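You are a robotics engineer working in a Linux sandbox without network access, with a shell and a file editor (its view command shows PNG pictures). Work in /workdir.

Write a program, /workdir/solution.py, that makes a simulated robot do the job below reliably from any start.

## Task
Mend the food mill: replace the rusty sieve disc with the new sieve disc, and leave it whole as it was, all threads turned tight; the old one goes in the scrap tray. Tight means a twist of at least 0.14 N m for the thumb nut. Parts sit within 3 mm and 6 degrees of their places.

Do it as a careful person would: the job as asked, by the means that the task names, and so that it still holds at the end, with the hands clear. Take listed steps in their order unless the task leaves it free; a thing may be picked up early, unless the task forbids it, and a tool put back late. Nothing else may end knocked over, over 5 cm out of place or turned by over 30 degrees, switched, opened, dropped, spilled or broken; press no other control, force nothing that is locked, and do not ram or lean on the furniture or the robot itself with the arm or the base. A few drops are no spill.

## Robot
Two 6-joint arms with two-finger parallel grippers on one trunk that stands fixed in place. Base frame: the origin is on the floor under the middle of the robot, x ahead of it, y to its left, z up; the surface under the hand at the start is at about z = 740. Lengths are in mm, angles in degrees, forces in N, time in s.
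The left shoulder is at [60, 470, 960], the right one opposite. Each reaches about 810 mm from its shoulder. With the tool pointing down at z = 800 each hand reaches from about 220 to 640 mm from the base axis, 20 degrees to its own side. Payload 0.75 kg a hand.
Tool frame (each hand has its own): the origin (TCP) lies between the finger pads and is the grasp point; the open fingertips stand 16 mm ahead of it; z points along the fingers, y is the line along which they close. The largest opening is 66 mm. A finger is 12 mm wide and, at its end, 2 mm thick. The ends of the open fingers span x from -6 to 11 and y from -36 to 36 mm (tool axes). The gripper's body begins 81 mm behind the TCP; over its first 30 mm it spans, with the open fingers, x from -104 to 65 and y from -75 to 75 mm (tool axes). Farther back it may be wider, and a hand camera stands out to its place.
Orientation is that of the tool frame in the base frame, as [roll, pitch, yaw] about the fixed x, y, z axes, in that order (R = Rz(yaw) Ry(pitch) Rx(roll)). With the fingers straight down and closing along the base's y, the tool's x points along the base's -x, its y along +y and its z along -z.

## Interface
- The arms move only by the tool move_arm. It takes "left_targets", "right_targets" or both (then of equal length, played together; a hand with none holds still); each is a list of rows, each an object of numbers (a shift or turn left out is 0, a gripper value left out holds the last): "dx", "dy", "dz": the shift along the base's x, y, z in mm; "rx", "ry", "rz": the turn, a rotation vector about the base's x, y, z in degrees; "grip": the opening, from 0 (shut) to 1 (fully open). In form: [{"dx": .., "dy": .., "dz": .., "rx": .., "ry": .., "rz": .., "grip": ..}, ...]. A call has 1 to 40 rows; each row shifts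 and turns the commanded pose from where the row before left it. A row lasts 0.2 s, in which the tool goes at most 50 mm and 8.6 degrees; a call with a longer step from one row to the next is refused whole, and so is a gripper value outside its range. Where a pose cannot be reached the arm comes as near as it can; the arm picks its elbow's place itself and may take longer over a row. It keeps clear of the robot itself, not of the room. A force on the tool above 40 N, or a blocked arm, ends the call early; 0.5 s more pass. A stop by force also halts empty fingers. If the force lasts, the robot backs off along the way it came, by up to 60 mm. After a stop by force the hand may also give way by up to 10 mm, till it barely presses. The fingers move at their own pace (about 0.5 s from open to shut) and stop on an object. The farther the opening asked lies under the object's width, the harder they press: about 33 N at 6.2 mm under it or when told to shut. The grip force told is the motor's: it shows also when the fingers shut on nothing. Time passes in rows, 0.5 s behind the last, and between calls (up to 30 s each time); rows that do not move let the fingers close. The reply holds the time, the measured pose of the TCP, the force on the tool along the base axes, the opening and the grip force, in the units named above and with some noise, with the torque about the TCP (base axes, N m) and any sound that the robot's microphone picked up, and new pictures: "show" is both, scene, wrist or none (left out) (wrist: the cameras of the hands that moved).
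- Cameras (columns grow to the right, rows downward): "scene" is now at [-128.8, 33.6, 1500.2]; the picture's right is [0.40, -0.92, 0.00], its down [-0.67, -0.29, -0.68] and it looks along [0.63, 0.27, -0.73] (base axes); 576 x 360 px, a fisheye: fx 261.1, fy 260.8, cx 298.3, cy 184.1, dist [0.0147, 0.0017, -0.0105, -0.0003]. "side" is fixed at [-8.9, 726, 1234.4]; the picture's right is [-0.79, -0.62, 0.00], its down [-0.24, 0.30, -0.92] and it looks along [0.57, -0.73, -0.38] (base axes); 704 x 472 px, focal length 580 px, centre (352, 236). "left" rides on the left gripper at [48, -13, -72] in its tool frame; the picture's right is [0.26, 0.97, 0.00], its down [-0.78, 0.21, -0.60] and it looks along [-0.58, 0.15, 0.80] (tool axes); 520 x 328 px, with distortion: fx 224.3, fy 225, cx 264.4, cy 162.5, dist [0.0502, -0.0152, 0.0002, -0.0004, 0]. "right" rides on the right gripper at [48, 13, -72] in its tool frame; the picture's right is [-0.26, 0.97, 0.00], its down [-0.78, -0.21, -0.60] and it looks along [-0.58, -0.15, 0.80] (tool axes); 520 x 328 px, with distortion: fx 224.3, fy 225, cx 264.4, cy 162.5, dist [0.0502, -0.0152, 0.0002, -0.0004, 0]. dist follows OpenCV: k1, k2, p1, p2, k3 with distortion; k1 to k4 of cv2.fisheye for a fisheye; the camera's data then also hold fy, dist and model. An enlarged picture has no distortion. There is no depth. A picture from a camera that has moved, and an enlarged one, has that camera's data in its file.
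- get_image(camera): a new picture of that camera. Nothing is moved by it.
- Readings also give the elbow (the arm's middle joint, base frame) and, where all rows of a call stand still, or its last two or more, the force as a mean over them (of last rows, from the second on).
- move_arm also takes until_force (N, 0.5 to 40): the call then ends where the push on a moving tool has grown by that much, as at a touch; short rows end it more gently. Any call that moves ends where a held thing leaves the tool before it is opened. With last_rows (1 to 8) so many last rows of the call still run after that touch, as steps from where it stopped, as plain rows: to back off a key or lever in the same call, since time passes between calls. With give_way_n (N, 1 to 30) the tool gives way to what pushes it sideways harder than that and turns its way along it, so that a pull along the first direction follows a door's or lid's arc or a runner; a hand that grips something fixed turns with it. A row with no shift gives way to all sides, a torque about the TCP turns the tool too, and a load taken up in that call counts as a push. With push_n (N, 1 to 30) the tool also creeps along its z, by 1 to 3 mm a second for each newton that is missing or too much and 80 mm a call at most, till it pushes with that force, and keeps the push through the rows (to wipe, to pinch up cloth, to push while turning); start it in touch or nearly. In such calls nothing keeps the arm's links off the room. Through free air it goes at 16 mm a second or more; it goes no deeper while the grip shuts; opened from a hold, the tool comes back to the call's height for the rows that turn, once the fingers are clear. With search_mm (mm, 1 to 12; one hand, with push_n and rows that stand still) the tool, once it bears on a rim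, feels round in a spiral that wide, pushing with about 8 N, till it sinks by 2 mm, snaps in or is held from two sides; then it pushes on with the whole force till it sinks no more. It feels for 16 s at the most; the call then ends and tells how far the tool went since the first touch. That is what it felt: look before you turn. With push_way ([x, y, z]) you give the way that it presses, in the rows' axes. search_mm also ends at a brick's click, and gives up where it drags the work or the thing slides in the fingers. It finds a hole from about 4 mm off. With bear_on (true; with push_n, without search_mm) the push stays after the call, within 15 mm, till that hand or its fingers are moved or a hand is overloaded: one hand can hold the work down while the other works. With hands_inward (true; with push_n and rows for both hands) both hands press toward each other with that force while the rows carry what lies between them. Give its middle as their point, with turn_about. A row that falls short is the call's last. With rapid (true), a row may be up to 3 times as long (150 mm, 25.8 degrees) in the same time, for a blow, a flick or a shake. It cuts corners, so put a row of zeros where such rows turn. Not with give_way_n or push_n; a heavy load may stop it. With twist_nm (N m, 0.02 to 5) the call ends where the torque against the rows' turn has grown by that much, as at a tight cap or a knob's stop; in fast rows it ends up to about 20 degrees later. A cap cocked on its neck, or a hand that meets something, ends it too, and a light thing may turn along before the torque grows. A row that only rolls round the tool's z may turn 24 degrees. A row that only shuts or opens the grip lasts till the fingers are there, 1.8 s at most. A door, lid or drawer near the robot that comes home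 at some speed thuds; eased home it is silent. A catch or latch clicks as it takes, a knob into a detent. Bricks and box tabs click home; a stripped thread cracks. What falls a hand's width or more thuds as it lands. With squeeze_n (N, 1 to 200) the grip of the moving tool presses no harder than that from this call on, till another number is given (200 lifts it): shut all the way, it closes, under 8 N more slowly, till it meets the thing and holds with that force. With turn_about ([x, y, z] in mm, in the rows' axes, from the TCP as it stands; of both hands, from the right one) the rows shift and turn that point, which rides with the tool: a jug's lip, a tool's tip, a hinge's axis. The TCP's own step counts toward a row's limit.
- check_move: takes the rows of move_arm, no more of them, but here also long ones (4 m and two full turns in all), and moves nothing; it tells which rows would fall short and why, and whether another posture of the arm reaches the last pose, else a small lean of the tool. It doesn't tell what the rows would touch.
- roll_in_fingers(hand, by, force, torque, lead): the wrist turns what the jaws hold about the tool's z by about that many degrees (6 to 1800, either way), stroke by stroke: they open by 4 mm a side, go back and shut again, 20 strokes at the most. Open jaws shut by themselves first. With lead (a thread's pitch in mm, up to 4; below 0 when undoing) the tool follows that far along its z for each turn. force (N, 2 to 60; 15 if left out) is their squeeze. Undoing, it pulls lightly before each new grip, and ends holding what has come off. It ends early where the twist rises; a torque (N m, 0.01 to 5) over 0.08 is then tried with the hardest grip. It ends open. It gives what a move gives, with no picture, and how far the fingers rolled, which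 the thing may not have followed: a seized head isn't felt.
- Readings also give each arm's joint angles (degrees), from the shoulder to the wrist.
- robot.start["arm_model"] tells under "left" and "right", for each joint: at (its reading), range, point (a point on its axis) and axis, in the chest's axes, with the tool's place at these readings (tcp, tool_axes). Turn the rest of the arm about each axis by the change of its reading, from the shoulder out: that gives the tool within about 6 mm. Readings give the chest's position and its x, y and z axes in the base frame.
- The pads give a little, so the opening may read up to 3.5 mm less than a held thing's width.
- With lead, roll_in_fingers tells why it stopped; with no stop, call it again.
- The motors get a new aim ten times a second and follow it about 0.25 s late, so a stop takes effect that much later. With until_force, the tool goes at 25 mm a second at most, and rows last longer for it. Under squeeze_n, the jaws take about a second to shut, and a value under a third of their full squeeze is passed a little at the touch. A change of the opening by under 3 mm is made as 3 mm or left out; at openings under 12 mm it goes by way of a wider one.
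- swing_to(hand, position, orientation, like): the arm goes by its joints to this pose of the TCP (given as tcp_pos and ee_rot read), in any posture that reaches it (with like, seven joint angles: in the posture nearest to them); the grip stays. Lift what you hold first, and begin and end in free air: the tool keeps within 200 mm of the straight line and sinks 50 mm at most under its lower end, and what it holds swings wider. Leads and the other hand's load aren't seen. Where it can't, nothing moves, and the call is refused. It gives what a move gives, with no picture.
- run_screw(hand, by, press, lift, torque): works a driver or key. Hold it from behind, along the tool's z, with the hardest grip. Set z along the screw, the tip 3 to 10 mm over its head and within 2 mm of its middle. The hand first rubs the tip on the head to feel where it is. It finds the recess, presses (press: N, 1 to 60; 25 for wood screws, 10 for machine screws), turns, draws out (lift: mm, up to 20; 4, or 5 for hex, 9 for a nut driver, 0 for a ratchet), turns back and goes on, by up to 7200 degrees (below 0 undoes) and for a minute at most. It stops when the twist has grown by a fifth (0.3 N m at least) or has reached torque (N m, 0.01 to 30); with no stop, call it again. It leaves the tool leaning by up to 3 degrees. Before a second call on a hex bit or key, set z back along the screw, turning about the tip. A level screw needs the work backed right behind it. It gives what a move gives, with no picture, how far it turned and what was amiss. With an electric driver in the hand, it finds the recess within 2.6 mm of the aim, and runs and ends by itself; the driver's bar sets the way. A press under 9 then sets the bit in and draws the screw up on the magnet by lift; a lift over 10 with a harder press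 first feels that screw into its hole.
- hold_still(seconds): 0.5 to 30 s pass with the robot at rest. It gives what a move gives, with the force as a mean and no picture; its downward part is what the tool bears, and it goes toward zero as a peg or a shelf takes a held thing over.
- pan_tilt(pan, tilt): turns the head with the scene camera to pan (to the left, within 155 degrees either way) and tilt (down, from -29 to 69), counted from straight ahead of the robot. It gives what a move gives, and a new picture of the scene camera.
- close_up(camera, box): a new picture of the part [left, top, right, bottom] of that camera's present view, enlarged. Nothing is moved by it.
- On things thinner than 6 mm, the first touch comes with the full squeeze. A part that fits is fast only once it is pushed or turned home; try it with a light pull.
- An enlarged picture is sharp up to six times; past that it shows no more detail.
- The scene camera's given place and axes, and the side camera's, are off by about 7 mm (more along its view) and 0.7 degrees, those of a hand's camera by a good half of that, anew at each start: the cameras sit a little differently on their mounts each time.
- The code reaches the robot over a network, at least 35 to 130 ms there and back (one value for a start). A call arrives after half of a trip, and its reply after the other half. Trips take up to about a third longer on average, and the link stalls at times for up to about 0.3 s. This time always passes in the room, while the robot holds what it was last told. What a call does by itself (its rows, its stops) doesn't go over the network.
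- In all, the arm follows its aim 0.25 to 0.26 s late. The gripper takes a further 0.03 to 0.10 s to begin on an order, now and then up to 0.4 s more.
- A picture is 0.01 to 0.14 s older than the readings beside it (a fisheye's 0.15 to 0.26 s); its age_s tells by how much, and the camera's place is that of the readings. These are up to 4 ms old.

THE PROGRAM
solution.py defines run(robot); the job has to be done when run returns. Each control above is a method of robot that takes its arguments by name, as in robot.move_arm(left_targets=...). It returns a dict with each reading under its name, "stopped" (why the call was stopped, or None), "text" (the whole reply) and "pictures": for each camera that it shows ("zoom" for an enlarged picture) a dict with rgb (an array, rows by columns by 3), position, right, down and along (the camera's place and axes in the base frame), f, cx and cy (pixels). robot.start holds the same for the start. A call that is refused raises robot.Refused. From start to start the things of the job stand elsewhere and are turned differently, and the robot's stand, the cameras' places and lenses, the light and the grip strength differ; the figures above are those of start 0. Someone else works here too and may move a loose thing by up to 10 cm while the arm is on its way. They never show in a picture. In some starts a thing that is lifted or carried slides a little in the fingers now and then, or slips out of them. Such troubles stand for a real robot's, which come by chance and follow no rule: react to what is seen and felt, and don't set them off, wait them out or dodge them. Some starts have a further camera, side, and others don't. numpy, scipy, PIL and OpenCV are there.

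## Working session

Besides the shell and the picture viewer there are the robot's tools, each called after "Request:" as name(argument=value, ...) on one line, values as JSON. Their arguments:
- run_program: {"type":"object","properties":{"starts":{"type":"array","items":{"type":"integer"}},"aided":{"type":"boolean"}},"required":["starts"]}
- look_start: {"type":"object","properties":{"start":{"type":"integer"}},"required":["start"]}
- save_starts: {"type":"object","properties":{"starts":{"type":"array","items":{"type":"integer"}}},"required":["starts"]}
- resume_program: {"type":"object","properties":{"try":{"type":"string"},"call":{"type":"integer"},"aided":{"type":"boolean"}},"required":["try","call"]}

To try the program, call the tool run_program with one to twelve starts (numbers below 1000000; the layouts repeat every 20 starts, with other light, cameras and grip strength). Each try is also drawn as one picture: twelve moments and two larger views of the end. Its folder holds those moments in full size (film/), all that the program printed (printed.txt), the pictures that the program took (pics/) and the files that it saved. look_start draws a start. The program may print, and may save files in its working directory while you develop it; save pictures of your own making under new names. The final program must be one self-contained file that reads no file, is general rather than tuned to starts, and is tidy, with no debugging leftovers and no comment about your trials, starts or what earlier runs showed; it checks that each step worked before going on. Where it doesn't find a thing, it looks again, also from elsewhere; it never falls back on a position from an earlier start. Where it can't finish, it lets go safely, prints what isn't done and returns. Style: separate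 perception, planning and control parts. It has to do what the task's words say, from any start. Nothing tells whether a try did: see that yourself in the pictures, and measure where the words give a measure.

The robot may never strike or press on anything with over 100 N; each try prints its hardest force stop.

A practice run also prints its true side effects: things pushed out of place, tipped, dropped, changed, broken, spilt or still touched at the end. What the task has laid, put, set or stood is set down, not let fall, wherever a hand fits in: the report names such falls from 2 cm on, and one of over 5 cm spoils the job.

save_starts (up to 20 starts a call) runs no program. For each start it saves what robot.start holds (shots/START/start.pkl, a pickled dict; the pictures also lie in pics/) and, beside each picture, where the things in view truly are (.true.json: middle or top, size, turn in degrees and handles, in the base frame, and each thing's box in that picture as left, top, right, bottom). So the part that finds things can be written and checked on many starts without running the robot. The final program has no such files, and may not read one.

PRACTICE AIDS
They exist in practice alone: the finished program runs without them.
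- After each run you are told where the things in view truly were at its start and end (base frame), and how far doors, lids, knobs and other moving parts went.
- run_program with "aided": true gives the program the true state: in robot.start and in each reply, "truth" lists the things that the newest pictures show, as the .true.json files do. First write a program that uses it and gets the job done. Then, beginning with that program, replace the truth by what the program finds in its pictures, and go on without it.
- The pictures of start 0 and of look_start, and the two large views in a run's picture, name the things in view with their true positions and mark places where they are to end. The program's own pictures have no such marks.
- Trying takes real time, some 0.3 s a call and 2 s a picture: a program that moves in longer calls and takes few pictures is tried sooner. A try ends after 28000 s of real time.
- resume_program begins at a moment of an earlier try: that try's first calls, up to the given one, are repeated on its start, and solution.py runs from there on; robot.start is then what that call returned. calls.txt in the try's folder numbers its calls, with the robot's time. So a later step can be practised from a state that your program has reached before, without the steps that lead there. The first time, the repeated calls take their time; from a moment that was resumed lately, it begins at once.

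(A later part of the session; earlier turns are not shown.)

```bash
cd /workdir; cat src/c_view.py src/d_fit.py
```

```text
# =============================================================================
# Perception: pictures and the calibration of the arms on the bench's grain
# =============================================================================

class View:
    """A picture with its lens and its pose (x right, y down, z along)."""

    def __init__(self, picture):
        self.rgb = np.asarray(picture["rgb"])
        self.height, self.width = self.rgb.shape[:2]
        self.focal = np.array([picture["f"], picture.get("fy", picture["f"])], float)
        self.centre = np.array([picture["cx"], picture["cy"]], float) - 0.5
        self.model = picture.get("model")
        self.dist = np.asarray(picture.get("dist", np.zeros(5)), float)
        self.pose = self.read_pose = picture_pose(picture)
        self.side = self.q = self.tensor = None
        self.hands = []             # the bodies of the robot that may hide something

    @property
    def eye(self):
        return self.pose[:3, 3]

    def project(self, points):
        """Pixels of points; those far off the line of sight land outside the picture."""
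        local = carry(inverse(self.pose), points)
        depth = local[..., 2]
        ahead = depth > 0.4 * np.linalg.norm(local, axis=-1)
        flat = local[..., :2] / np.where(ahead, depth, 1.0)[..., None]
        r2 = (flat ** 2).sum(-1)
        k = self.dist
        if self.model == "fisheye":
            r = np.sqrt(r2) + 1e-9
            a = np.arctan(r)
            gain = a * (1 + k[0] * a ** 2 + k[1] * a ** 4 + k[2] * a ** 6 + k[3] * a ** 8) / r
            flat = flat * gain[..., None]
        elif k.any():
            x, y = flat[..., 0], flat[..., 1]
            gain = 1 + k[0] * r2 + k[1] * r2 ** 2 + k[4] * r2 ** 3
            flat = np.stack([x * gain + 2 * k[2] * x * y + k[3] * (r2 + 2 * x * x),
                             y * gain + 2 * k[3] * x * y + k[2] * (r2 + 2 * y * y)], -1)
        return np.where(ahead[..., None], flat * self.focal + self.centre, -1e4)

    def inside(self, pixels, margin=0):
        return ((pixels >= margin) & (pixels <= np.array([self.width, self.height]) - 1 - margin)).all(-1)

    def scale(self, points):
        """Pixels per mm at these points."""
        return self.focal[0] / np.maximum((points - self.eye) @ self.pose[:3, 2], 1.0)


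def sample(image, pixels, smooth=True):
    """The image's values at an array of pixels with two leading axes."""
    pixels = pixels.astype(np.float32)
    return cv2.remap(image, pixels[..., 0], pixels[..., 1],
                     cv2.INTER_LINEAR if smooth else cv2.INTER_NEAREST)


def colour_mask(view, colour):
    """The pixels that show bare wood, or that could show a thing of this colour."""
    levels = np.log(cv2.GaussianBlur(view.rgb, (0, 0), 0.8).astype(np.float32) + 4)
    redness, yellowness = levels[..., 0] - levels[..., 1], levels[..., 1] - levels[..., 2]
    dark = levels.max(2) < np.log(50)
    wood = (yellowness > 0.25) & (yellowness > 0.9 * redness) & (redness > 0.05) & ~dark
    return {"wood": wood, "any": ~wood, "steel": ~wood & (redness < 0.4) & ~dark, "red": redness > 0.85,
            "rust": ~wood & (redness > 0.2), "black": ~wood & (levels.max(2) < np.log(120))}[colour]


def tint(view, colour):
    """For each pixel, from -1 to 1, how much it looks like a part of this colour against the bowl's inside."""
    red, green, blue = cv2.GaussianBlur(view.rgb, (0, 0), 1.3).astype(np.float32).transpose(2, 0, 1) + 4
    if colour == "red":
        return np.clip((red - green - np.abs(green - blue) - 45) / 30, -1, 1)
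    if colour == "black":
        return np.clip(3 * np.log(55 / np.maximum(red, 2 * red - blue)), -1, 1)
    if colour == "rust":
        return np.minimum(np.clip((np.log(red / green) - 0.25) * 10, -1, 1), 2.0 * colour_mask(view, "any") - 1)
    return np.clip(4 * np.log(blue / 110), -1, 1)


class Grain:
    """The bench's grain in one view, laid flat on a grid."""

    STEP = 1.5
    XS, YS = np.arange(180, 800, STEP), np.arange(-720, 720, STEP)
    GRID = np.stack([*np.meshgrid(XS, YS), np.full((len(YS), len(XS)), BENCH)], -1)
    HALF = 16

    def __init__(self, view):
        self.pose = view.pose
        wood = cv2.morphologyEx(colour_mask(view, "wood").astype(np.uint8), cv2.MORPH_CLOSE, np.ones((3, 3)))
        wood = cv2.erode(wood, np.ones((7, 7), np.uint8), borderValue=0)
        pixels = view.project(self.GRID)
        slant = np.linalg.norm(self.GRID - view.eye, axis=-1) / (view.eye[2] - BENCH)
        pixels[np.sqrt(slant) / view.scale(self.GRID) > 3.0] = -99
        self.mask = sample(wood, pixels, smooth=False).astype(np.float32)
        grey = sample(np.log(view.rgb.astype(np.float32).mean(2) + 10), pixels) * self.mask
        fine, coarse = (cv2.GaussianBlur(grey, (0, 0), s) / (cv2.GaussianBlur(self.mask, (0, 0), s) + 1e-6)
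                        for s in (0.9, 4))
        self.detail = (fine - coarse) * self.mask
        self.whole = cv2.blur(self.mask, (2 * self.HALF + 1,) * 2) > 0.97

    def matches(self, other, reach):
        """Patches seen in both: their rays in either camera and a 2 x 2 weight."""
        half, rim, rows = self.HALF, self.HALF + reach, []
        both = (self.whole & other.whole)[rim:-rim:22, rim:-rim:22]
        for i, j in np.argwhere(both) * 22 + rim:
            score = cv2.matchTemplate(other.detail[i - rim:i + rim + 1, j - rim:j + rim + 1],
                                      self.detail[i - half:i + half + 1, j - half:j + half + 1],
                                      cv2.TM_CCOEFF_NORMED)
            _, peak, _, (x, y) = cv2.minMaxLoc(score)
            if peak < 0.6 or min(x, y) < 1 or max(x, y) > 2 * reach - 1:
                continue
            n = score[y - 1:y + 2, x - 1:x + 2]
            skew = (n[0, 2] + n[2, 0] - n[2, 2] - n[0, 0]) / 4
            bend = np.array([[2 * peak - n[1, 2] - n[1, 0], skew], [skew, 2 * peak - n[2, 1] - n[0, 1]]])
            sharpness, ways = np.linalg.eigh(bend)
            if sharpness[0] < 0.005:
                continue
            fine = np.linalg.solve(bend, [(n[1, 2] - n[1, 0]) / 2, (n[2, 1] - n[0, 1]) / 2])
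            if np.abs(fine).max() < 1.2:
                shift = np.r_[(np.array([x, y]) - reach + fine) * self.STEP, 0]
                rows.append(np.r_[self.GRID[i, j], self.GRID[i, j] + shift,
                                  (ways * np.sqrt(sharpness / 0.2)).T.ravel()])
        if len(rows) < 8:
            return np.empty((0, 10))
        rows = np.array(rows)
        _, agree = cv2.findHomography(rows[:, 0:2].copy(), rows[:, 3:5].copy(), cv2.RANSAC, 2.0)
        if agree is None or agree.sum() < 8:
            return np.empty((0, 10))
        rows = rows[agree[:, 0] > 0]
        return np.c_[carry(inverse(self.pose), rows[:, 0:3]), carry(inverse(other.pose), rows[:, 3:6]),
                     rows[:, 6:]]


def match_views(views, *reaches):
    """Grain matches of each view with those that overlap it most, led by both views' indices.

    The first reach is for views of the same arm, the second for those of different arms.
    """
    grains = [Grain(view) for view in views]
    cover = np.array([grain.whole[::8, ::8].ravel() for grain in grains], np.float32)
    overlap = cover @ cover.T
    np.fill_diagonal(overlap, 0)
    sides = np.array([view.side for view in views])
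    pairs = set()
    for i, view in enumerate(views):
        for group, count in ((sides == view.side, 6), (sides != view.side, 2)):
            best = np.argsort(-overlap[i] * group)[:count]
            pairs |= {(min(i, j), max(i, j)) for j in best if group[j] and overlap[i, j] > 40}
    found = [((i, j), grains[i].matches(grains[j], reaches[int(sides[i] != sides[j])])) for i, j in sorted(pairs)]
    return np.vstack([np.empty((0, 12))] + [np.c_[np.tile(pair, (len(m), 1)), m] for pair, m in found])


def grain_equations(matches, cameras, scale):
    """Normal equations of the grain matches for a shift and turn of each camera, and the gaps."""
    spots, slopes, heights = [], [], 0
    index = matches[:, :2].astype(int)
    for column, rays in ((0, matches[:, 2:5]), (1, matches[:, 5:8])):
        t = cameras[index[:, column]]
        rays = np.einsum("nij,nj->ni", t[:, :3, :3], rays)
        height = t[:, 2, 3] - BENCH
        rays *= (-height / rays[:, 2])[:, None]
        flatten = np.concatenate([np.tile(np.eye(2), (len(rays), 1, 1)),
                                  -rays[:, :2, None] / rays[:, 2:, None]], 2)
        spots.append(t[:, :2, 3] + rays[:, :2])
        slopes.append(np.concatenate([flatten, -np.radians(flatten @ cross_matrix(rays))], 2))
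        heights = heights + height
    weights = matches[:, 8:].reshape(-1, 2, 2) * (600 / heights)[:, None, None]
    gaps = np.einsum("nij,nj->ni", weights, spots[0] - spots[1])
    slopes = weights @ np.concatenate([slopes[0], -slopes[1]], 2)
    trust = 0.3 / (scale ** 2 + (gaps ** 2).sum(1))
    normal, pull = np.zeros((6 * len(cameras),) * 2), np.zeros(6 * len(cameras))
    for pair in np.unique(index, axis=0):
        rows = (index == pair).all(1)
        columns = (6 * pair[:, None] + np.arange(6)).ravel()
        normal[np.ix_(columns, columns)] += np.einsum("n,nij,nik->jk", trust[rows], slopes[rows], slopes[rows])
        pull[columns] += np.einsum("n,nij,ni->j", trust[rows], slopes[rows], gaps[rows])
    return normal, pull, gaps


def calibrate(chains, views):
    """Fits both arms' errors so that all hand pictures agree about the bench's grain.

    Gives the typical disagreement that is left, in mm.
    """
    sides = list(chains)
    for side in sides:
        chains[side].learn_read_mount([view for view in views if view.side == side])
    spread = np.tile(Chain.SPREAD, (2, 1))
    spread[0, [0, 6, 7]] = 1e-3         # the first arm fixes where the frame lies on the bench
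    count = spread.size
    spread = np.r_[spread.ravel(), np.tile([0.15, 0.15, 0.15, 0.04, 0.04, 0.04], len(views))]

    def cameras(x):
        errors = dict(zip(sides, x[:count].reshape(2, -1)))
        return np.array([displaced(chains[v.side].true_camera(v.q, v.read_pose, errors[v.side]), noise)
                         for v, noise in zip(views, x[count:].reshape(-1, 6))])

    x = np.r_[np.concatenate([chains[side].errors for side in sides]), np.zeros(6 * len(views))]
    for *reaches, scale in ((28, 28, 3.0), (12, 50, 2.0), (6, 12, 1.0), (4, 4, 0.4)):
        for view, camera in zip(views, cameras(x)):
            view.pose = camera
        matches = match_views(views, *reaches)
        if len(matches) < 200:
            return np.inf
        here = cameras(x)
        effects = [np.concatenate([difference(*pair) for pair in zip(here, cameras(x + 0.01 * e))]) / 0.01
                   for e in np.eye(len(x))[:count]]
        effects = np.c_[np.array(effects).T, np.eye(6 * len(views))]
        for _ in range(5):
            normal, pull, gaps = grain_equations(matches, cameras(x), scale)
            x = x - np.linalg.solve(effects.T @ normal @ effects + np.diag(spread ** -2),
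                                    effects.T @ pull + x / spread ** 2)
    for side, errors in zip(sides, x[:count].reshape(2, -1)):
        chains[side].errors = errors
    x[count:] = 0
    for view, camera in zip(views, cameras(x)):
        view.pose = camera
    shared = sum(views[i].side != views[j].side for i, j in matches[:, :2].astype(int))
    return np.median(np.abs(grain_equations(matches, cameras(x), scale)[2])) if shared > 20 else np.inf


# =============================================================================
# Perception: fitting shapes to the edges in pictures
# =============================================================================

def freedom(shift, yaw=0.0, height=0.0, lean=0.0):
    """The steps (rows of shift and turn) by which a thing may lie off a guess."""
    steps = np.diag([shift, shift, height, lean, lean, yaw]).astype(float)
    return steps[steps.any(1)]


def play(part, at, shifts, turns, pivot):
    """Steps made of some shifts, and of turns about a point; a round part shows no turn about its axis."""
    turns = np.vstack([turns, 0.8 * np.linalg.norm(turns[0]) * at[:3, 2]]) if part.period else np.array(turns)
    return np.vstack([np.c_[shifts, np.zeros((3, 3))], np.c_[np.radians(np.cross(turns, at[:3, 3] - pivot)), turns]])


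def slips(part, tool):
    """The steps by which a part may have slid between the pads."""
    x, y, z = tool[:3, :3].T
    return play(part, part.pose, [6 * x, y, 6 * z], [12 * y, 2 * np.cross(y, part.pose[:3, 2])], carry(tool, PAD))


def wobble(part, at, shift, angle):
    """The steps by which a fallen part may lie off a guess."""
    return play(part, at, shift * np.eye(3), angle * at[:3, :2].T, carry(at, part.middle))


def edge_tensor(view):
    """For each pixel, the products of the colour gradients: xx, xy and yy."""
    if view.tensor is None:
        levels = cv2.GaussianBlur(np.log(view.rgb.astype(np.float32) + 20), (0, 0), 0.9)
        levels -= 0.4 * levels.mean(2, keepdims=True)
        x, y = (cv2.Sobel(levels, cv2.CV_32F, *order) / 8 for order in ((1, 0), (0, 1)))
        view.tensor = np.dstack([(x * x).sum(2), (x * y).sum(2), (y * y).sum(2)])
    return view.tensor


def in_sight(view, points, others):
    """Which of these points a view shows, past some shapes at their poses and past the hands."""
    seen = view.inside(view.project(points), 2)
    covers = [(other, place, -0.1) for other, place in others] + [(*body, 0.5) for body in view.hands]
    for other, place, margin in covers:
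        back = inverse(place)
        seen[seen] = ~other.hides(carry(back, view.eye), carry(back, points[seen]), margin)
    return seen


def seen_edges(shape, at, view, others):
    """The shape's edge points that a view shows, as Shape.edges gives them, in base axes."""
    points, across, along, lengths = shape.edges(carry(inverse(at), view.eye))
    points, across, along = carry(at, points), across @ at[:3, :3].T, along @ at[:3, :3].T
    seen = in_sight(view, points, others) & (lengths > 0.1)
    return points[seen], across[seen], along[seen], lengths[seen]


def edge_peaks(view, points, across, along, reach, count):
    """The strongest edges of a picture that run like the model's: their offsets in mm, and strengths."""
    pixels = view.project(points)
    stride, tangent = (10 * (view.project(points + 0.1 * way) - pixels) for way in (across, along))
    tangent = unit(tangent)
    step = 0.7 / np.median(np.linalg.norm(stride, axis=1))
    offsets = np.arange(-int(reach / step) - 3, int(reach / step) + 4) * step
    lines = pixels[:, None] + offsets[:, None] * stride[:, None]
    xx, xy, yy = sum(sample(edge_tensor(view), lines + k * tangent[:, None])
                     for k in (-1.5, 0, 1.5)).transpose(2, 0, 1) / 3
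    tx, ty = tangent[:, :1], tangent[:, 1:]
    askew = np.maximum(xx * tx * tx + 2 * xy * tx * ty + yy * ty * ty, 0)
    level = np.sqrt(np.maximum(xx + yy - askew, 0))
    before, here, after = level[:, :-2], level[:, 1:-1], level[:, 2:]
< truncated lines 294-340 >
...ps[..., None]).sum(1) - 2 * (amounts + taken)
        return amounts + np.linalg.solve(normal, pull[..., None])[..., 0]

    def guesses(self, count):
        """The most promising amounts of the free steps, from a search over all their range."""
        sizes = np.sqrt(self.weights @ self.slopes ** 2 / self.weights.sum())
        blur = 0.4
        while np.prod(2 * np.round(sizes / blur / 1.5) + 1) > 12000:
            blur *= 1.15
        ranges = [np.linspace(-1, 1, 2 * n + 1) * min(n, 1) for n in np.round(sizes / blur / 1.5).astype(int)]
        grid = np.stack(np.meshgrid(*ranges), -1).reshape(-1, len(sizes))
        half = int(np.abs(self.offsets).max() / blur * 2) + 4
        table = self.nearness(np.arange(-half, half + 1)[:, None] * blur / 2, np.hypot(self.blur, blur))[0].max(-1)
        table = (table - table.mean(0)).astype(np.float32)
        columns = np.arange(len(self.weights))
        scores = np.concatenate([
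            table[np.clip(np.rint(part @ self.slopes.T * (2 / blur)).astype(int) + half, 0, 2 * half), columns]
            @ self.weights for part in np.array_split(grid, len(grid) // 500 + 1)])
        found = grid[np.argsort(-scores)[:40]]
        for share in (1, 1, 0.5, 0.5, 0, 0, 0):
            found = self.improve(found, share * blur)
        chosen = []
        for amounts in found[np.argsort(-self.support(found))]:
            if all(np.linalg.norm((amounts - other) * sizes) > 1.0 for other in chosen):
                chosen.append(amounts)
        return chosen[:count]


def fit(shape, guess, views, steps, others=(), tries=2):
    """The pose near a guess at which a shape fits the pictures best, and its support."""
    match = Match(shape, guess, views, steps, others)
    best = guess, 0.0
    for taken in [] if match.empty else match.guesses(tries):
        at, support = displaced(guess, taken @ steps), 0.0
        for blur in (0.5, 0.0):
            near = Match(shape, at, views, steps, others, reach=2.5)
            if near.empty:
                break
            amounts = np.zeros((1, len(steps)))
            for _ in range(6):
                amounts = near.improve(amounts, blur, taken)
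            taken = taken + amounts[0]
            at, support = displaced(at, amounts[0] @ steps), near.support(amounts)[0]
        if support > best[1]:
            best = at, support
    return best


def scan(thing, view, rests, spots, spacing, count):
    """The poses, of all rests at all spots, at which a thing's outline best frames its colour."""
    blur = 0.4 * spacing * view.scale(spots.mean(0))
    tinted, filled = (cv2.GaussianBlur(colour_mask(view, colour).astype(np.float32), (0, 0), blur)
                      for colour in (thing.colour, "any"))
    mask = (tinted + filled) / 2
    tiles = np.unique(spots[:, :2] // 160, axis=0, return_inverse=True)[1].ravel()
    found = []
    for tile in (spots[tiles == index] for index in range(tiles.max() + 1)):
        middle = tile.mean(0)
        for rest in rests:
            core = carry(rest, (0, 0, 0.45 * thing.height)) + tile[None]
            likely = tile[sample(tinted, view.project(core))[0] > 0.15]
            if not len(likely):
                continue
            at = shifted(rest, middle)
            eye = carry(inverse(at), view.eye)
            points, across, _, lengths = thing.shape.edges(eye)
            outer = ~thing.shape.hides(eye, eye + 2 * (points + 0.7 * spacing * across - eye))
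            sums = np.cumsum(lengths * outer)
            picks = np.searchsorted(sums, (np.arange(48) + 0.5) / 48 * sums[-1])
            inside, outside = (
                sample(mask, view.project(carry(at, points[picks] + way * spacing * across[picks])
                                          + (likely - middle)[:, None])).mean(1) for way in (-0.7, 0.7))
            found.append(((inside - outside).max(), shifted(rest, likely[(inside - outside).argmax()])))
    found.sort(key=lambda entry: -entry[0])
    chosen = []
    for score, at in found:
        if score > max(0.15, 0.5 * found[0][0]) and len(chosen) < count and not any(
                alike(thing, at, other, 3 * spacing, 20) for other in chosen):
            chosen.append(at)
    return chosen


class Cloud:
    """The space in and over the bowl, and how much each cell of it shows a colour from all sides."""

    SPACING, LOW, HIGH, EMPTY = 3.0, np.array([-120, -120, 30]), np.array([120, 120, 171]), -0.6

    def __init__(self, colour, views, bowl, others):
        self.bowl, self.cells = bowl, lattice(self.LOW, self.HIGH, self.SPACING)
        self.size = ((self.HIGH - self.LOW) / self.SPACING).astype(int) + 1
        points, heights = carry(bowl, self.cells), self.cells[:, 2]
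        tints = np.array([sample(tint(view, colour), view.project(points).reshape(self.size[0], -1, 2)).ravel()
                          for view in views])
        free = np.linalg.norm(self.cells[:, :2], axis=1) < np.where(heights > RIM, 115, inner_radius(heights))
        likely = free & ((tints > 0).sum(0) >= 2)
        seen = np.array([in_sight(view, points[likely], others) for view in views])
        votes = np.minimum(tints, 1.5 * tints)[:, likely] * seen
        self.evidence = np.full(len(points), self.EMPTY)
        self.evidence[likely] = np.maximum(votes.sum(0) / (seen.sum(0) + 1), self.EMPTY)

    def poses(self, part, count):
        """Poses at which a part fills the coloured space, best first; found by a random search."""
        chance, random = np.maximum(self.evidence, 0) ** 2, np.random.default_rng(0)
        if np.count_nonzero(chance) < 20:
            return []
        core, shell = (random.choice(points, 100) - part.middle for points in (part.core, part.shape.layer(-5, -2.5)))

        def score(turns, places):
            points = np.vstack([core, shell]) @ turns.transpose(0, 2, 1) + places[:, None]
            cells = np.clip(np.rint((points - self.LOW) / self.SPACING).astype(int), 0, self.size - 1)
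            values = self.evidence.reshape(self.size)[tuple(cells.transpose(2, 0, 1))]
            return values[:, :100].mean(1) - 0.4 * values[:, 100:].mean(1)

        turns = Rotation.from_quat(random.normal(size=(20000, 4))).as_matrix()
        places = (random.choice(self.cells, len(turns), p=chance / chance.sum())
                  - np.einsum("nij,nj->ni", turns, random.choice(core, len(turns))))
        keep = np.argsort(-score(turns, places))[:600]
        turns, places, scores = turns[keep], places[keep], score(turns[keep], places[keep])
        for size in np.geomspace(1, 0.2, 50):
            new_turns = Rotation.from_rotvec(random.normal(0, 0.25 * size, places.shape)).as_matrix() @ turns
            new_places = places + random.normal(0, 4 * size, places.shape)
            new_scores = score(new_turns, new_places)
            better = new_scores > scores
            turns[better], places[better], scores[better] = new_turns[better], new_places[better], new_scores[better]
        chosen = []
        for i in np.argsort(-scores):
            at = self.bowl @ pose(places[i], turns[i]) @ pose(-part.middle)
            if len(chosen) < count and not any(alike(part, at, other, 8, 20) for other in chosen):
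                chosen.append(at)
        return chosen


def every_way_up(part, guesses):
    """Poses of a round part at the first few places of some guesses, with its axis in all directions."""
    spots = []
    for spot in (carry(at, part.middle) for at in guesses):
        if all(np.linalg.norm(spot - other) > 12 for other in spots):
            spots.append(spot)
    return [pose(spot, turn((0, 0, azimuth)) @ turn((0, lean, 0))) @ pose(-part.middle)
            for spot in spots[:3] for lean in range(0, 181, 30)
            for azimuth in np.linspace(0, 360, int(1 + 11 * np.sin(np.radians(lean))), endpoint=False)]


def fit_in_bowl(part, views, bowl, others):
    """The pose in or on the bowl at which a fallen part fits some views best, and its support."""
    guesses, space = Cloud(part.colour, views, bowl, others).poses(part, 30), Space(others)
    found = [(at, 0.0) for at in (every_way_up(part, guesses) if part.radius < 20 else guesses[:15])]
    for shift, angle in ((8, 16), (4, 10), (2, 5)):
        found = [max(fit(part.shape, at, views, wobble(part, at, shift, angle), others, 1 + (shift < 8)),
                     (at, support), key=lambda entry: entry[1]) for at, support in found]
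        borne = [entry for entry in found if -8 < space.room([(part.shape, entry[0])], 8, 0) < shift / 2 + 1.5]
        found = sorted(borne, key=lambda entry: -entry[1])[:5]
    return found[0] if found else (None, 0.0)


def alike(thing, first, second, shift, angle):
    """Whether two poses of a thing differ by less than this, its symmetry aside."""
    between = inverse(first) @ second
    twist = abs(wrap(yaw_of(between), thing.period)) if thing.period else 0.0
    return np.linalg.norm(between[:3, 3]) < shift and max(lean_of(between), twist) < angle


def nearest_alike(thing, at, former):
    """Of the poses that look like this one, that which is turned least from a former one."""
    twist = yaw_of(inverse(at) @ former)
    return at @ upright(0, 0, 0, twist - wrap(twist, thing.period) if thing.period else twist)


def grid(low, high, spacing, height=BENCH):
    xs, ys = (np.arange(a, b + 1e-6, spacing) for a, b in zip(low[:2], high[:2]))
    return np.stack(np.meshgrid(xs, ys, [height]), -1).reshape(-1, 3)


def rests_of(thing):
    """The ways in which a thing can lie on the bench, as poses at the origin; upright first."""
    if not thing.seat:
        return [np.eye(4)]
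    corners = thing.shape.corners
    hulls = [ConvexHull(solid.corners) for solid in thing.shape.solids]
    centre = np.average([hull.points.mean(0) for hull in hulls], axis=0, weights=[hull.volume for hull in hulls])
    hull, rests = ConvexHull(corners), [np.eye(4)]
    for plane in hull.equations:
        face = corners[np.abs(corners @ plane[:3] + plane[3]) < 0.8]
        rotation = Rotation.align_vectors([-UP], [plane[:3]])[0].as_matrix()
        rim = cv2.convexHull((face @ rotation.T)[:, :2].astype(np.float32))
        stable = cv2.pointPolygonTest(rim, tuple((rotation @ centre)[:2]), True) > -1
        if stable and not any(same_rest(thing, rotation[2], rest[2, :3]) for rest in rests):
            rests.append(pose(-plane[3] * UP, rotation))
    return rests


def same_rest(thing, first, second):
    """Whether two ways up, in a thing's frame, are about the same but for its symmetry."""
    twist = azimuth_of(first) - azimuth_of(second)
    return first @ turn((0, 0, twist - (wrap(twist, thing.period) if thing.period else 0))) @ second > np.cos(0.3)


class Scene:
    """What is known of the things on the bench."""

    def __init__(self):
        self.bowl = Thing("food mill", bowl_shape(), "any", 360)
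        self.tray = Thing("scrap tray", tray_shape(), "steel", 90)
        self.leaflet = Thing("leaflet", leaflet_shape(), "steel", 360)
        self.old = Thing("rusty disc", disc_shape(), "rust", 0, seat=33, grip=20.5, width=20.2)
        self.new = Thing("new disc", disc_shape(), "steel", 0, seat=33, grip=20.5, width=20.2)
        self.paddle = Thing("paddle", paddle_shape(), "steel", 120, seat=37, grip=78, width=18.2,
                            holds=[(0, 0, 55)], bore=22.7)
        self.bridge = Thing("bridge", bridge_shape(), "any", 180, seat=92, grip=16.5, width=31.9,
                            holds=[(0, 0, 9)], passes=(125, 103))
        self.crank = Thing("crank", crank_shape(), "red", 360, seat=125, grip=15.5, width=23.6,
                           holds=[(0, 0, 9), KNOB])
        self.nut = Thing("thumb nut", nut_shape(), "black", 0, seat=146, grip=12, width=29.9,
                         holds=[(0, 0, 8)], rest=6, passes=(TIP,))
        self.parts = [self.old, self.new, self.paddle, self.bridge, self.crank, self.nut]
        self.things = [self.bowl, self.tray, self.leaflet, *self.parts]

    def placed(self, *left_out):
        return [thing.placed for thing in self.things if thing.pose is not None and thing not in left_out]

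    def seat(self, part):
        return self.bowl.pose @ upright(0, 0, part.seat, part.yaw_in_mill)

    def carried_by(self, thing):
        return [part for part in self.parts if (part.in_mill or part.astray) and thing is self.bowl]

    def covered(self, thing, points, eye):
        """Which of these points the mill or the leaflet hides from an eye that looks for a thing."""
        hidden = np.zeros(len(points), bool)
        for other in (self.bowl, self.leaflet):
            if other is not thing and other.pose is not None:
                back = inverse(other.pose)
                hidden |= other.shape.hides(carry(back, eye), carry(back, points), 3)
        return hidden

    def evident(self, thing, at, views):
        """How far, up to 1, some view shows a part at a pose uncovered and in its colour."""
        if not thing.seat:
            return 1.0
        points = carry(at, thing.core[::len(thing.core) // 300 + 1])
        shares = [(sample(colour_mask(view, thing.colour).astype(np.uint8), view.project(points)[None], False)[0]
                   * in_sight(view, points, self.placed(thing))).mean() for view in views]
        return min(max(shares) / 0.4, 1.0)

    def put(self, thing, at):
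        """Takes a thing to be at a pose; the mill takes its parts along."""
        if thing.pose is not None:
            at = nearest_alike(thing, at, thing.pose)
        for part in self.carried_by(thing):
            part.pose = at @ inverse(thing.pose) @ part.pose
        thing.pose = at

    def refit(self, thing, views, steps, least=0.33):
        """Fits a thing anew, round its known pose; False if the pictures don't confirm it."""
        at, support = fit(thing.shape, thing.pose, views, steps, self.placed(thing))
        if support >= least:
            self.put(thing, at)
        return support >= least

    def anchor(self, view):
        """Shifts a view so that it sees the mill just where that is known to be."""
        steps = np.c_[3 * view.pose[:3, :2].T, np.zeros((2, 3))]
        at, support = fit(*self.bowl.placed, [view], steps, self.placed(self.bowl), tries=1)
        if support > 0.4:
            view.pose = shifted(view.pose, (self.bowl.pose - at)[:3, 3])

    def off_seat(self, part):
        """A part's shift across the spindle, its height over its seat, its lean and its twist."""
        between = inverse(self.seat(part)) @ part.pose
        twist = wrap(yaw_of(between), part.period) if part.period else 0.0
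        return np.linalg.norm(between[:2, 3]), between[2, 3], lean_of(between), twist

    def seated(self, part):
        """Whether a part lies as it should when it has been put on the spindle."""
        shift, height, lean, twist = self.off_seat(part)
        return (part.in_mill and shift < 4 and height < part.rest + 2.5 and lean < 7
                and (abs(twist) < 4 or part is self.crank))
```

```bash
cd /workdir; sed -n 65,122p src/d_fit.py; cat src/e_plan.py
```

```text
    lines = pixels[:, None] + offsets[:, None] * stride[:, None]
    xx, xy, yy = sum(sample(edge_tensor(view), lines + k * tangent[:, None])
                     for k in (-1.5, 0, 1.5)).transpose(2, 0, 1) / 3
    tx, ty = tangent[:, :1], tangent[:, 1:]
    askew = np.maximum(xx * tx * tx + 2 * xy * tx * ty + yy * ty * ty, 0)
    level = np.sqrt(np.maximum(xx + yy - askew, 0))
    before, here, after = level[:, :-2], level[:, 1:-1], level[:, 2:]
    clear = np.maximum(level - 1.3 * np.sqrt(askew), 0)[:, 1:-1] * ((here > before) & (here >= after))
    best = np.argsort(-clear, 1)[:, :count]
    places = offsets[1:-1] + step * 0.5 * (after - before) / np.maximum(2 * here - before - after, 1e-9)
    places, clear = (np.take_along_axis(values, best, 1) for values in (places, clear))
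    places, clear = (np.pad(values, ((0, 0), (0, count - best.shape[1]))) for values in (places, clear))
    return np.where(clear > 0, places, 0), clear / (clear + 0.025)


class Match:
    """A shape's edges at one pose, with the pictures' edges near each."""

    def __init__(self, shape, at, views, steps, others, reach=None):
        slopes, blur, weights, offsets, strengths = ([] for _ in range(5))
        for view in views:
            points, across, along, lengths = seen_edges(shape, at, view, others)
            if len(points) < 5:
                continue
            slopes.append(np.c_[across, np.radians(np.cross(points - at[:3, 3], across))] @ steps.T)
            far = reach or np.percentile(np.linalg.norm(slopes[-1], axis=1), 90) + 1
            blur.append(np.hypot(0.35, 0.6 / view.scale(points)))
            weights.append(lengths / blur[-1] ** 2)
            found = edge_peaks(view, points, across, along, far, 4 if reach else 12)
            offsets.append(found[0])
            strengths.append(found[1])
        self.empty = not slopes
        if slopes:
            self.slopes, self.blur, self.weights, self.offsets, self.strengths = (
                np.concatenate(values) for values in (slopes, blur, weights, offsets, strengths))
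            self.weights *= 24 / (self.weights @ self.blur ** 2)

    def nearness(self, moves, blur):
        """How well each peak lies on its model edge after these moves, and the gaps."""
        gaps = self.offsets - moves[..., None]
        return self.strengths * np.exp(-0.5 * (gaps / blur[:, None]) ** 2), gaps

    def support(self, amounts):
        """The share of the edges that the pictures confirm."""
        return self.nearness(amounts @ self.slopes.T, self.blur)[0].max(-1) @ self.weights / self.weights.sum()

    def improve(self, amounts, blur, taken=0.0):
        """One step toward the peaks, for rows of amounts of the free steps beyond those taken."""
        nearness, gaps = self.nearness(amounts @ self.slopes.T, np.hypot(self.blur, blur))
        nearness *= self.strengths
        gaps = (nearness ** 2 * gaps).sum(-1) / ((nearness ** 2).sum(-1) + 1e-12)
        weighed = (nearness.max(-1) * self.weights)[..., None] * self.slopes
        normal = weighed.transpose(0, 2, 1) @ self.slopes + 2 * np.eye(self.slopes.shape[1])
        pull = (weighed * gaps[..., None]).sum(1) - 2 * (amounts + taken)
        return amounts + np.linalg.solve(normal, pull[..., None])[..., 0]

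    def guesses(self, count):
        """The most promising amounts of the free steps, from a search over all their range."""


# =============================================================================
# Planning: grasps, places, viewpoints and routes
# =============================================================================

TILT = 26.0                         # the hand leans by this, so that the spindle passes its palm
SPARE = 14.0                        # how much wider than a hub the fingers open
HOVER = 45.0                        # the hand waits this far over a grasp
UPRIGHT = 15.0                      # a part that leans more than this has fallen over
MIDWAY = np.array([300, 0, BENCH])  # both arms reach the bench round here
WORKTOP = (238, -600), (680, 600)   # corners of the part of the bench where things may be put


def ease(chain, *tools):
    """How comfortably an arm reaches all these poses; negative where it doesn't."""
    least = np.inf
    for tool in tools:
        q = chain.posture(tool)
        room = chain.room(q)
        if room < 3:
            return -1.0
        least = min(least, min(room, 25) * (1 - abs(q[3]) / 250 - abs(q[5]) / 600))
    return least


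def grasp_at(hold, azimuth, tilt, roll=0):
    """The tool's pose in a part's frame, when the pads lie on either side of a point."""
    return pose(hold, hand_axes(azimuth, tilt, roll)) @ pose(-PAD)


def standing(part):
    """A part's pose without the little lean that it may have."""
    if part.astray or lean_of(part.pose) > UPRIGHT:
        return part.pose
    return upright(*carry(part.pose, (0, 0, part.grip)) - part.grip * UP, yaw_of(part.pose))


def alike_poses(part, at):
    """The poses in which a part looks the same as in this one."""
    return [at @ upright(0, 0, 0, yaw) for yaw in range(0, 360, part.period or 10)]


def lift_for(part):
    """How far over its seat a part is clear of the spindle."""
    return TIP - part.seat + 12


def way_out(scene, part):
    """How far a part has to be lifted from where it lies."""
    if part.in_mill:
        return lift_for(part) - scene.off_seat(part)[1]
    return max(HOVER, BENCH + RIM + 25 - part.outline[:, 2].min()) if part.astray else HOVER


def worth(chain, space, part, at, grasp, lift):
    """How good it is to take or leave a part at a pose with a grasp; negative if it won't do."""
    tool = at @ grasp
    if tool[2, 2] > -0.3:
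        return -1.0
    comfort = ease(chain, tool, raised(tool, lift))
    if comfort < 0:
        return -1.0
    room, own = 10.0, Space([(part.shape, at)])
    for height in (0, 10, 22, 45, max(lift, 60)):
        hand = hand_at(raised(tool, height), part.width + SPARE)
        room = min(room, space.room(hand, 10, BENCH - 3), 10 if own.room(hand, 4, 0) > 0.5 else 0)
        if room < 2:
            return -1.0
    return comfort + room + own.room(hand_at(tool, part.width + SPARE), 4, 0)


def best_seat(chain, space, scene, part, grasp):
    """The worth of seating a part with a grasp, and the pose for it; rather just as it was than only alike."""
    options = [(worth(chain, space, part, at, grasp, lift_for(part)) * (0.1 if index and part.period else 1), at)
               for index, at in enumerate(alike_poses(part, scene.seat(part)))]
    return max(options, key=lambda option: option[0])


def grasps_for(chain, space, part, at, lift):
    """The grasps that take an upright part at a pose, with their worth, best first."""
    grasps = [grasp_at(part.holds[0], azimuth, TILT) for azimuth in range(0, 360, 10)]
    options = [(worth(chain, space, part, at, grasp, lift), grasp) for grasp in grasps]
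    return sorted((option for option in options if option[0] > 0), key=lambda option: -option[0])


def grasp_for_seat(chain, space, scene, part, at):
    """The best grasp that takes a part at a pose and also seats it, or None."""
    options = grasps_for(chain, space, part, at, HOVER)
    if part.period:
        options = [(min(value, best_seat(chain, space, scene, part, grasp)[0]), grasp) for value, grasp in options]
    value, grasp = max(options, key=lambda option: option[0], default=(-1, None))
    return grasp if value > 0 else None


def places_for(chain, scene, space, part, grasp, near, rest=np.eye(4)):
    """Poses on the bench at which a held part can be left, those near a point first."""
    spots = grid(*WORKTOP, 20)
    reach = np.linalg.norm((spots - chain.shoulder)[:, :2], axis=1)
    cost = np.linalg.norm((spots - near)[:, :2], axis=1) + 0.8 * np.abs(reach - 420)
    for thing in scene.things:
        if thing.pose is not None and thing is not part:
            low = carry(thing.pose, thing.shape.skin[::4])
            gaps = np.linalg.norm(spots[:, None, :2] - low[:, :2], axis=2).min(1)
            gaps[np.linalg.norm((spots - thing.pose[:3, 3])[:, :2], axis=1) < 80] = 0
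            cost += np.where(gaps < 40, np.inf, 3 * np.maximum(min(part.radius, 55) + 55 - gaps, 0))
    options = [(cost[i] + 0.7 * abs(swerve), i, swerve) for i in np.flatnonzero((reach < 680) & np.isfinite(cost))
               for swerve in (0, 30, -30, 60, -60, 90, -90)]
    facing = azimuth_of((rest @ grasp)[:3, 2])
    for _, i, swerve in sorted(options)[:600]:
        at = upright(*spots[i], azimuth_of(spots[i] - chain.shoulder) + swerve - facing) @ rest
        outline = carry(at, part.shape.corners)[:, :2]
        if ((outline >= WORKTOP[0]) & (outline <= WORKTOP[1])).all() and (
                space.room([(part.shape, at)], 30, 0) > 18 and worth(chain, space, part, at, grasp, HOVER) > 12):
            yield at


def righting(chain, scene, space, part):
    """A grasp on a fallen part, and a place that it leaves it at: out of the bowl, or more nearly upright."""
    def handy(tool):
        return tool[2, 2] < -0.35 and abs(tool[2, 1]) < 0.55

    lift = way_out(scene, part)
    if min(space.room([(part.shape, raised(part.pose, height))], 3, 0) for height in np.arange(15, lift, 10)) < -2:
        return None
    grasps = [grasp_at(hold, azimuth, tilt, roll) for hold in part.holds for azimuth in range(0, 360, 10)
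              for tilt in range(0, 180, 13) for roll in (0, 180)]
    options = [(worth(chain, space, part, part.pose, grasp, lift), grasp)
               for grasp in grasps if handy(part.pose @ grasp)]
    options = sorted(((value - 20 * abs((part.pose @ grasp)[2, 1]), grasp) for value, grasp in options if value > 0),
                     key=lambda option: -option[0])
    for rest in sorted(rests_of(part), key=lean_of):
        if not part.astray and lean_of(rest) > lean_of(part.pose) - UPRIGHT:
            break
        ways = [(grasp, alike_rest) for _, grasp in options for alike_rest in alike_poses(part, rest)
                if handy(alike_rest @ grasp) and Space([]).room(hand_at(alike_rest @ grasp, OPEN), 1, 0) > 0]
        for grasp, alike_rest in ways[::len(ways) // 20 + 1]:
            at = next(places_for(chain, scene, space, part, grasp, part.pose[:3, 3], alike_rest), None)
            if at is not None:
                return grasp, at


def viewpoints(chain, space, point, distance, elevations):
    """Postures from which an arm's camera sees a point: (comfort, the camera's place, joints)."""
    mount = chain.mount()
    sight = mount[:3, :3] @ unit(np.array([0, -0.25, 1]))
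    radial, found = azimuth_of(point - chain.shoulder), []
    for elevation in elevations:
        for azimuth in radial + np.arange(-105, 106, 15):
            for roll in (0, 35, -35):
                axes = hand_axes(azimuth, 67 - elevation, roll)
                tool = pose(point - axes @ (distance * sight + mount[:3, 3]), axes)
                comfort = ease(chain, tool)
                if comfort > 4 and space.room(hand_at(tool, OPEN), 25) > 20:
                    found.append((comfort - abs(roll) / 10, carry(tool, mount[:3, 3]), chain.posture(tool)))
    return found


def sweep(start, goal):
    """Joint readings along the even way between two postures."""
    count = int((np.abs(goal - start) / (3.5, 3.5, 4, 7, 7, 7.5)).max()) + 1
    return [start + (goal - start) * i / count for i in range(1, count + 1)]


def straight(chain, q, shift):
    """Joint readings from a posture along a straight shift, as far as the arm can."""
    tool, path = chain.true_pose(q), [q]
    count = int(np.ceil(np.linalg.norm(shift) / 20))
    for i in range(1, count + 1):
        q = chain.true_joints(shifted(tool, shift * i / count), q)
        if chain.room(q) < 1:
            break
        path.append(q)
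    return path


def route(chain, room, start, goal):
    """Joint readings that lead to a posture and keep some room (a function of the joints); or None."""
    def clear(path):
        return all(room(q) >= needed for q in path)

    def way_up(q, height):
        for aside in [np.zeros(3)] + [far * heading(azimuth) for far in (40, 80) for azimuth in range(0, 360, 45)]:
            path = straight(chain, q, aside)
            path += straight(chain, path[-1], max(height - chain.true_pose(q)[2, 3], 0) * UP)[1:]
            if clear(path):
                return path

    needed = min(15, room(start) - 1, room(goal) - 1)
    for folded in (False, True):
        for height in (0, 830, 880, 930, 980, 1040, 1100):
            up, down = way_up(start, height), way_up(goal, height)
            if up and down:
                stops = [up[-1], *[np.r_[q[0], 5, 70, 0, 85, q[5]] for q in (start, goal) if folded], down[-1]]
                across = [q for a, b in zip(stops, stops[1:]) for q in sweep(a, b)]
                if clear(across):
                    return up[1:] + across + down[::-1][1:]


def stroke_range(chain, nut):
    """How an arm can best turn the nut: the hand's tilt, and its azimuths as a run of tens."""
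    for tilt in (0, 8, 16, 24):
        runs, last = [[]], None
        for azimuth in range(-360, 361, 10):
            tool = stroke_pose(nut, azimuth, tilt)
            q = chain.posture(raised(tool, 12))
            fine = chain.room(q) > 3 and chain.room(chain.posture(tool)) > 3
            if not fine or (last is not None and np.abs(q - last).max() > 25):
                runs.append([])
            if fine:
                runs[-1].append(azimuth)
            last = q if fine else None
        run = max(runs, key=len)
        if len(run) >= 9:
            spare = max(len(run) - 31, 0) // 2
            return tilt, run[spare:len(run) - spare]
    return None, []


def stroke_pose(nut, azimuth, tilt):
    """The tool's pose for turning the nut."""
    return pose(nut[:3, 3] + (9.5 + tilt / 10) * UP, hand_axes(azimuth, tilt)) @ pose((0, 0, -PAD[2]))


def posture_over(chain, tool, height):
    """A posture at some height over a pose; near the end of the arm's reach, the fingers lean outward."""
    outward = azimuth_of(tool[:3, 3] - chain.shoulder)
    for lean in (0, 4, 8, 12):
        q = chain.posture(displaced(tool, np.r_[height * UP, lean * heading(outward - 90)]))
        if chain.room(q) > 3:
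            return q


def resting_posture(chain):
    """Where an arm waits, out of the way and out of the head's sight."""
    return chain.posture(pose((300, 430 * np.sign(chain.shoulder[1]), 1050), hand_axes(0, 0)))


def calibration_postures(chain, space):
    """Postures that show the bench from many sides, with each joint at many angles."""
    side = np.sign(chain.shoulder[1])
    for x, y, z, azimuth, tilt, roll in [
            (330, 380, 1000, 40, 0, 0), (400, 430, 930, -20, 20, -70), (300, 330, 920, 100, 22, 110),
            (430, 300, 1040, 40, 25, 130), (380, 200, 1000, 80, 25, 100), (300, 160, 1060, -60, 15, -10),
            (400, 80, 1010, 60, 15, 0), (330, 30, 1000, 40, 25, -130), (420, 150, 1060, -10, 25, -160),
            (400, 280, 950, -60, 28, -130), (440, 380, 960, 40, 25, 140), (290, 250, 1080, 210, 20, -170)]:
        tools = [pose((x, side * y, z + more), hand_axes(-side * azimuth, tilt, -side * roll)) for more in (0, 40)]
        for tool in tools:
            if chain.room(chain.posture(tool)) > 3 and space.room(hand_at(tool, OPEN), 40) > 35:
                yield chain.posture(tool)
                break
```

```bash
cd /workdir; cat src/f_arm.py src/g_team.py
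```

```text
# =============================================================================
# Control: the arms
# =============================================================================

class Arm:
    """Drives one arm to true poses, making up for the sag and friction of its joints."""

    SAG = np.array([0, 1.45, 0.5, 2.5, 2.5, 0])                 # for a lever of 500 mm
    FRICTION = np.array([0.14, 0.2, 0.37, 0.1, 0.22, 0.18])     # how far a joint trails its aim
    LOADED_FRICTION = np.array([0, 1.0, 0, 0, 0, 0])            # more for a lever of 500 mm
    LEARNING = np.array([0.2, 0.4, 0.2, 0.2, 0.2, 0.2])
    GIVE = np.array([0.35, 0.3, 0.3, 1.0, 1.0, 0])              # for a torque of 1 N m
    NOISE = np.array([0.02, 0.03, 0.04, 0.08, 0.08, 0.1])       # errors not worth a move

    def __init__(self, robot, side):
        self.robot, self.side = robot, side
        self.chain = Chain(robot.start, side)
        self.load = self.grasp = None       # the part that it holds, and the tool's pose on it
        self.take(robot.start)
        self.aim = self.q.copy()            # the joints of the commanded pose
        self.aim_known = False
        self.bias = np.zeros(6)             # added to the aim while the hand presses
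        self.trim = np.zeros(6)             # the sag that the model leaves unexplained
        self.focus = np.zeros(3)            # the point, in the tool frame, that has to be exact

    def take(self, reply):
        """Takes the readings from a reply."""
        side = self.side
        self.reply = reply
        self.opening = reply[side + "_width"]
        self.force = np.array(reply[side + "_force"])
        self.torque = np.array(reply[side + "_wrist_torque"])
        read = pose(reply[side + "_tcp_pos"],
                    Rotation.from_euler("xyz", reply[side + "_ee_rot"], degrees=True).as_matrix())
        self.q = self.chain.fused(np.array(reply[side + "_joint angles"])[Chain.JOINTS], read)
        if self.load:
            self.load.pose = self.tool @ inverse(self.grasp)
        return reply

    @property
    def tool(self):
        return self.chain.true_pose(self.q)

    @property
    def camera(self):
        return self.tool @ self.chain.mount()

    def bodies(self, tool):
        """The shapes and poses of the hand and its load, were the tool at this pose."""
        return hand_at(tool, self.opening) + ([(self.load.shape, tool @ inverse(self.grasp))] if self.load else [])

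    def spine(self, q):
        """Points from the elbow to the fingers."""
        tool, points, _ = self.chain.forward(q)
        wrist = carry(tool, (0, 0, -200))
        return np.vstack([np.linspace(points[2], wrist, 8), np.linspace(wrist, tool[:3, 3], 6)])

    def swing(self, q):
        """Lets the robot go to a posture, which makes its commanded pose known."""
        read = self.chain.read_pose(q)
        angles = Rotation.from_matrix(read[:3, :3]).as_euler("xyz", degrees=True)
        self.take(self.robot.swing_to(hand=self.side, position=read[:3, 3].tolist(),
                                      orientation=angles.tolist(), like=np.insert(q, 2, 0).tolist()))
        self.aim, self.aim_known = q.copy(), True

    def send(self, rows, **options):
        """Plays rows; False if the robot stopped them and set its aim where it stood."""
        for first in range(0, len(rows), 40):
            self.take(self.robot.move_arm(**{self.side + "_targets": rows[first:first + 40]}, **options))
            if self.reply["stopped"]:
                self.bias = np.zeros(6)
                self.aim, self.aim_known = self.aim_for(self.q), False
            if self.load and (self.opening < self.load.width - 5 or "left the tool" in str(self.reply["stopped"])):
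                part, self.load = self.load, None
                raise Dropped(part)
            if self.reply["stopped"]:
                return False
        return True

    def rows_to(self, aim):
        """Rows that bring the commanded pose to these joints."""
        step = difference(self.chain.read_pose(self.aim), self.chain.read_pose(aim))
        rolls = np.abs(aim - self.aim)[:5].max() < 0.01
        count = int(max(np.linalg.norm(step[:3]) / 48, np.linalg.norm(step[3:]) / (23.5 if rolls else 8.4))) + 1
        self.aim = aim
        return [dict(zip(("dx", "dy", "dz", "rx", "ry", "rz"), map(float, step / count)))] * count

    def aim_for(self, q, way=0.0):
        """The aim that brings the joints to q from the given ways, or rests them there."""
        tool, points, axes = self.chain.forward(q)
        lever = -np.cross(axes, carry(tool, (0, 0, -120)) - points)[:, 2] / 500
        lead = way * (self.FRICTION + self.LOADED_FRICTION * np.abs(lever))
        return q - self.SAG * lever - self.trim + self.bias + lead

    def follow(self, path, free=True, **options):
        """Moves through a list of joint readings; False if the robot stopped on the way."""
        if free and not self.aim_known:
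            self.swing(self.aim_for(self.q))
        rows, last = [], self.q
        for q in path:
            way = np.clip((q - last) * len(path) / self.NOISE, -1, 1).astype(int)
            if not rows and len(path) > 1:
                rows += self.rows_to(self.aim_for(last, way))
            rows += self.rows_to(self.aim_for(q, way))
            last = q
        rows += [{}] * 3 + self.rows_to(self.aim_for(last))
        if not self.send(rows, **options):
            return False
        if free:
            self.trim += self.LEARNING * np.abs(way) * np.clip(self.q - last, -0.8, 0.8)
        return True

    def line(self, target, step):
        """Joint readings along the straight way to a true pose."""
        start, path, q = self.tool, [], self.q
        way = difference(start, target)
        count = int(max(np.linalg.norm(way[:3]) / step, np.linalg.norm(way[3:]) / min(7, step / 2))) + 1
        for i in range(1, count + 1):
            q = self.chain.true_joints(displaced(start, way * i / count), q)
            if q is None:
                raise Trouble(f"the {self.side} arm can't reach its goal")
            path.append(q)
        return path

    def error(self, target):
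        """Shift of the focus and turn of the tool that are left to a true pose."""
        focus = pose(self.focus)
        return difference(self.tool @ focus, target @ focus)

    def correction(self, target, allowed):
        """Joint readings for a pose nearby. The shoulder, which sticks most, moves only if it has to."""
        tool, jacobian = self.chain.jacobian(self.q)
        jacobian[:3] += np.radians(np.cross(jacobian[3:].T, tool[:3, :3] @ self.focus)).T
        jacobian, error = jacobian / allowed[:, None], self.error(target) / allowed
        for used in ([1, 0, 1, 1, 1, 1], [1] * 6):
            terms = jacobian * used
            step = np.linalg.solve(terms.T @ terms + 0.1 * np.eye(6), terms.T @ error)
            if np.linalg.norm(error - terms @ step) < 0.7:
                break
        return self.q + step * 3 / max(np.abs(step).max(), 3)

    def settle(self, target, across=0.6, height=1.5, angle=0.7, tries=6):
        """Corrects the pose until it is on the target; gives the error in parts of what is allowed."""
        allowed = np.array([across, across, height, angle, angle, angle])
        for attempt in range(tries + 1):
            left = max(np.linalg.norm(part) for part in np.split(self.error(target) / allowed, [2, 3]))
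            if left < 1 or attempt == tries:
                break
            self.follow([self.correction(target, allowed)])
        return left

    def slide(self, target, step=25.0, **within):
        """Goes straight to a true pose."""
        self.follow(self.line(target, step))
        return self.settle(target, **within)

    def lower(self, target, past=8.0, step=7.0):
        """Goes down to a pose, and past it, until something bears; gives the height that is left."""
        above = -self.error(target)[2]
        while True:
            height = max(above - step, -past)
            self.follow(self.line(raised(target, height), step + 5), free=False)
            before, above = above, -self.error(target)[2]
            if before - above < 1.0 or (height == -past and above < 3 - past):
                break
        self.relax()
        return above

    def relax(self):
        self.bias = np.zeros(6)
        self.send(self.rows_to(self.aim_for(self.q)))

    def press(self, force):
        """Bears straight down on what it holds, until the bias is taken away."""
        newton = -self.GIVE * np.degrees(self.chain.jacobian(self.q)[1][2]) / 1000
        asked = force
        for _ in range(4):
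            self.bias = asked * newton
            if not self.send(self.rows_to(self.aim_for(self.q)) + [{}] * 2) or self.force[2] > force - 2:
                break
            asked += min(force - self.force[2], 0.4 * force)

    def grip(self, opening, squeeze=200):
        self.send([{"grip": float(np.clip(opening / OPEN, 0, 1))}], squeeze_n=squeeze)
        return self.opening

    def look(self, points=None, margin=0.0):
        """A picture from the hand's camera, enlarged round the points if there are any."""
        if points is None:
            reply = self.robot.get_image(camera=self.side)
            view = View(reply["pictures"][self.side])
        else:
            lens = View(self.robot.start["pictures"][self.side])
            lens.pose = self.camera
            reply = self.robot.close_up(camera=self.side, box=box_round(lens, points, margin))
            view = View(reply["pictures"]["zoom"])
        view.side, view.q = self.side, self.q
        view.pose = self.chain.true_camera(self.q, view.read_pose)
        view.hands = hand_at(view.pose @ inverse(self.chain.mount()), self.opening)[:2]
        return view


def box_round(lens, points, margin):
    """The part of a camera's view that holds the points, with a margin in mm."""
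    points = np.asarray(points, float).reshape(-1, 3)
    pixels = lens.project(points) + 0.5
    seen = pixels[:, 0] > -5e3
    size = np.array([lens.width, lens.height], float)
    if not seen.any():
        return [0.0, 0.0, *size.tolist()]
    rim = margin * lens.scale(points[seen]).max()
    low = np.clip(pixels[seen].min(0) - rim, 0, size)
    high = np.clip(pixels[seen].max(0) + rim, 0, size)
    half = np.maximum((high - low) / 2, size / 12)
    middle = np.clip((low + high) / 2, half, size - half)
    return np.r_[middle - half, middle + half].round(1).tolist()


class Team:
    """Both arms, and their ways round the things and round each other."""

    def __init__(self, robot, scene):
        self.scene = scene
        self.arms = [Arm(robot, "right"), Arm(robot, "left")]

    def other(self, arm):
        return self.arms[arm is self.arms[0]]

    def holder(self, part):
        return next((arm for arm in self.arms if arm.load is part), None)

    def nearest_first(self, point):
        """Both arms, an empty one before a laden one."""
        return sorted(self.arms, key=lambda arm: (bool(arm.load), np.linalg.norm(arm.chain.shoulder - point)))

    def things(self, *left_out):
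        """The room that the things on the bench leave."""
        return Space(self.scene.placed(*left_out, *(arm.load for arm in self.arms)))

    def gap(self, arm, q):
        """The room between an arm in a posture and the other one."""
        other = self.other(arm)
        return np.linalg.norm(arm.spine(q)[:, None] - other.spine(other.q), axis=2).min() - 155

    def way(self, arm, q):
        """A route to a posture, past the things and the other arm; or None."""
        other = self.other(arm)
        space = Space(self.scene.placed(arm.load, other.load) + other.bodies(other.tool))

        def room(joints):
            return min(space.room(arm.bodies(arm.chain.true_pose(joints)), 16), self.gap(arm, joints))
        return route(arm.chain, room, arm.q, q) if self.gap(arm, q) > 15 else None

    def travel(self, arm, q):
        """Brings an arm to a posture; the other one makes way if it has to."""
        if q is None:
            raise Trouble(f"the {arm.side} arm can't reach its goal")
        path = self.way(arm, q)
        if not path:
            self.retire(self.other(arm))
            path = self.way(arm, q)
        self.go(arm, path)

    def go(self, arm, path):
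        if not path:
            raise Trouble(f"there is no clear way for the {arm.side} arm")
        if not arm.follow(path):
            raise Trouble(f"the {arm.side} arm was stopped on its way")

    def retire(self, arm):
        if np.abs(arm.q - resting_posture(arm.chain)).max() > 3:
            self.go(arm, self.way(arm, resting_posture(arm.chain)))

    def rest(self):
        for arm in sorted(self.arms, key=lambda arm: -arm.tool[2, 3]):
            self.retire(arm)
```

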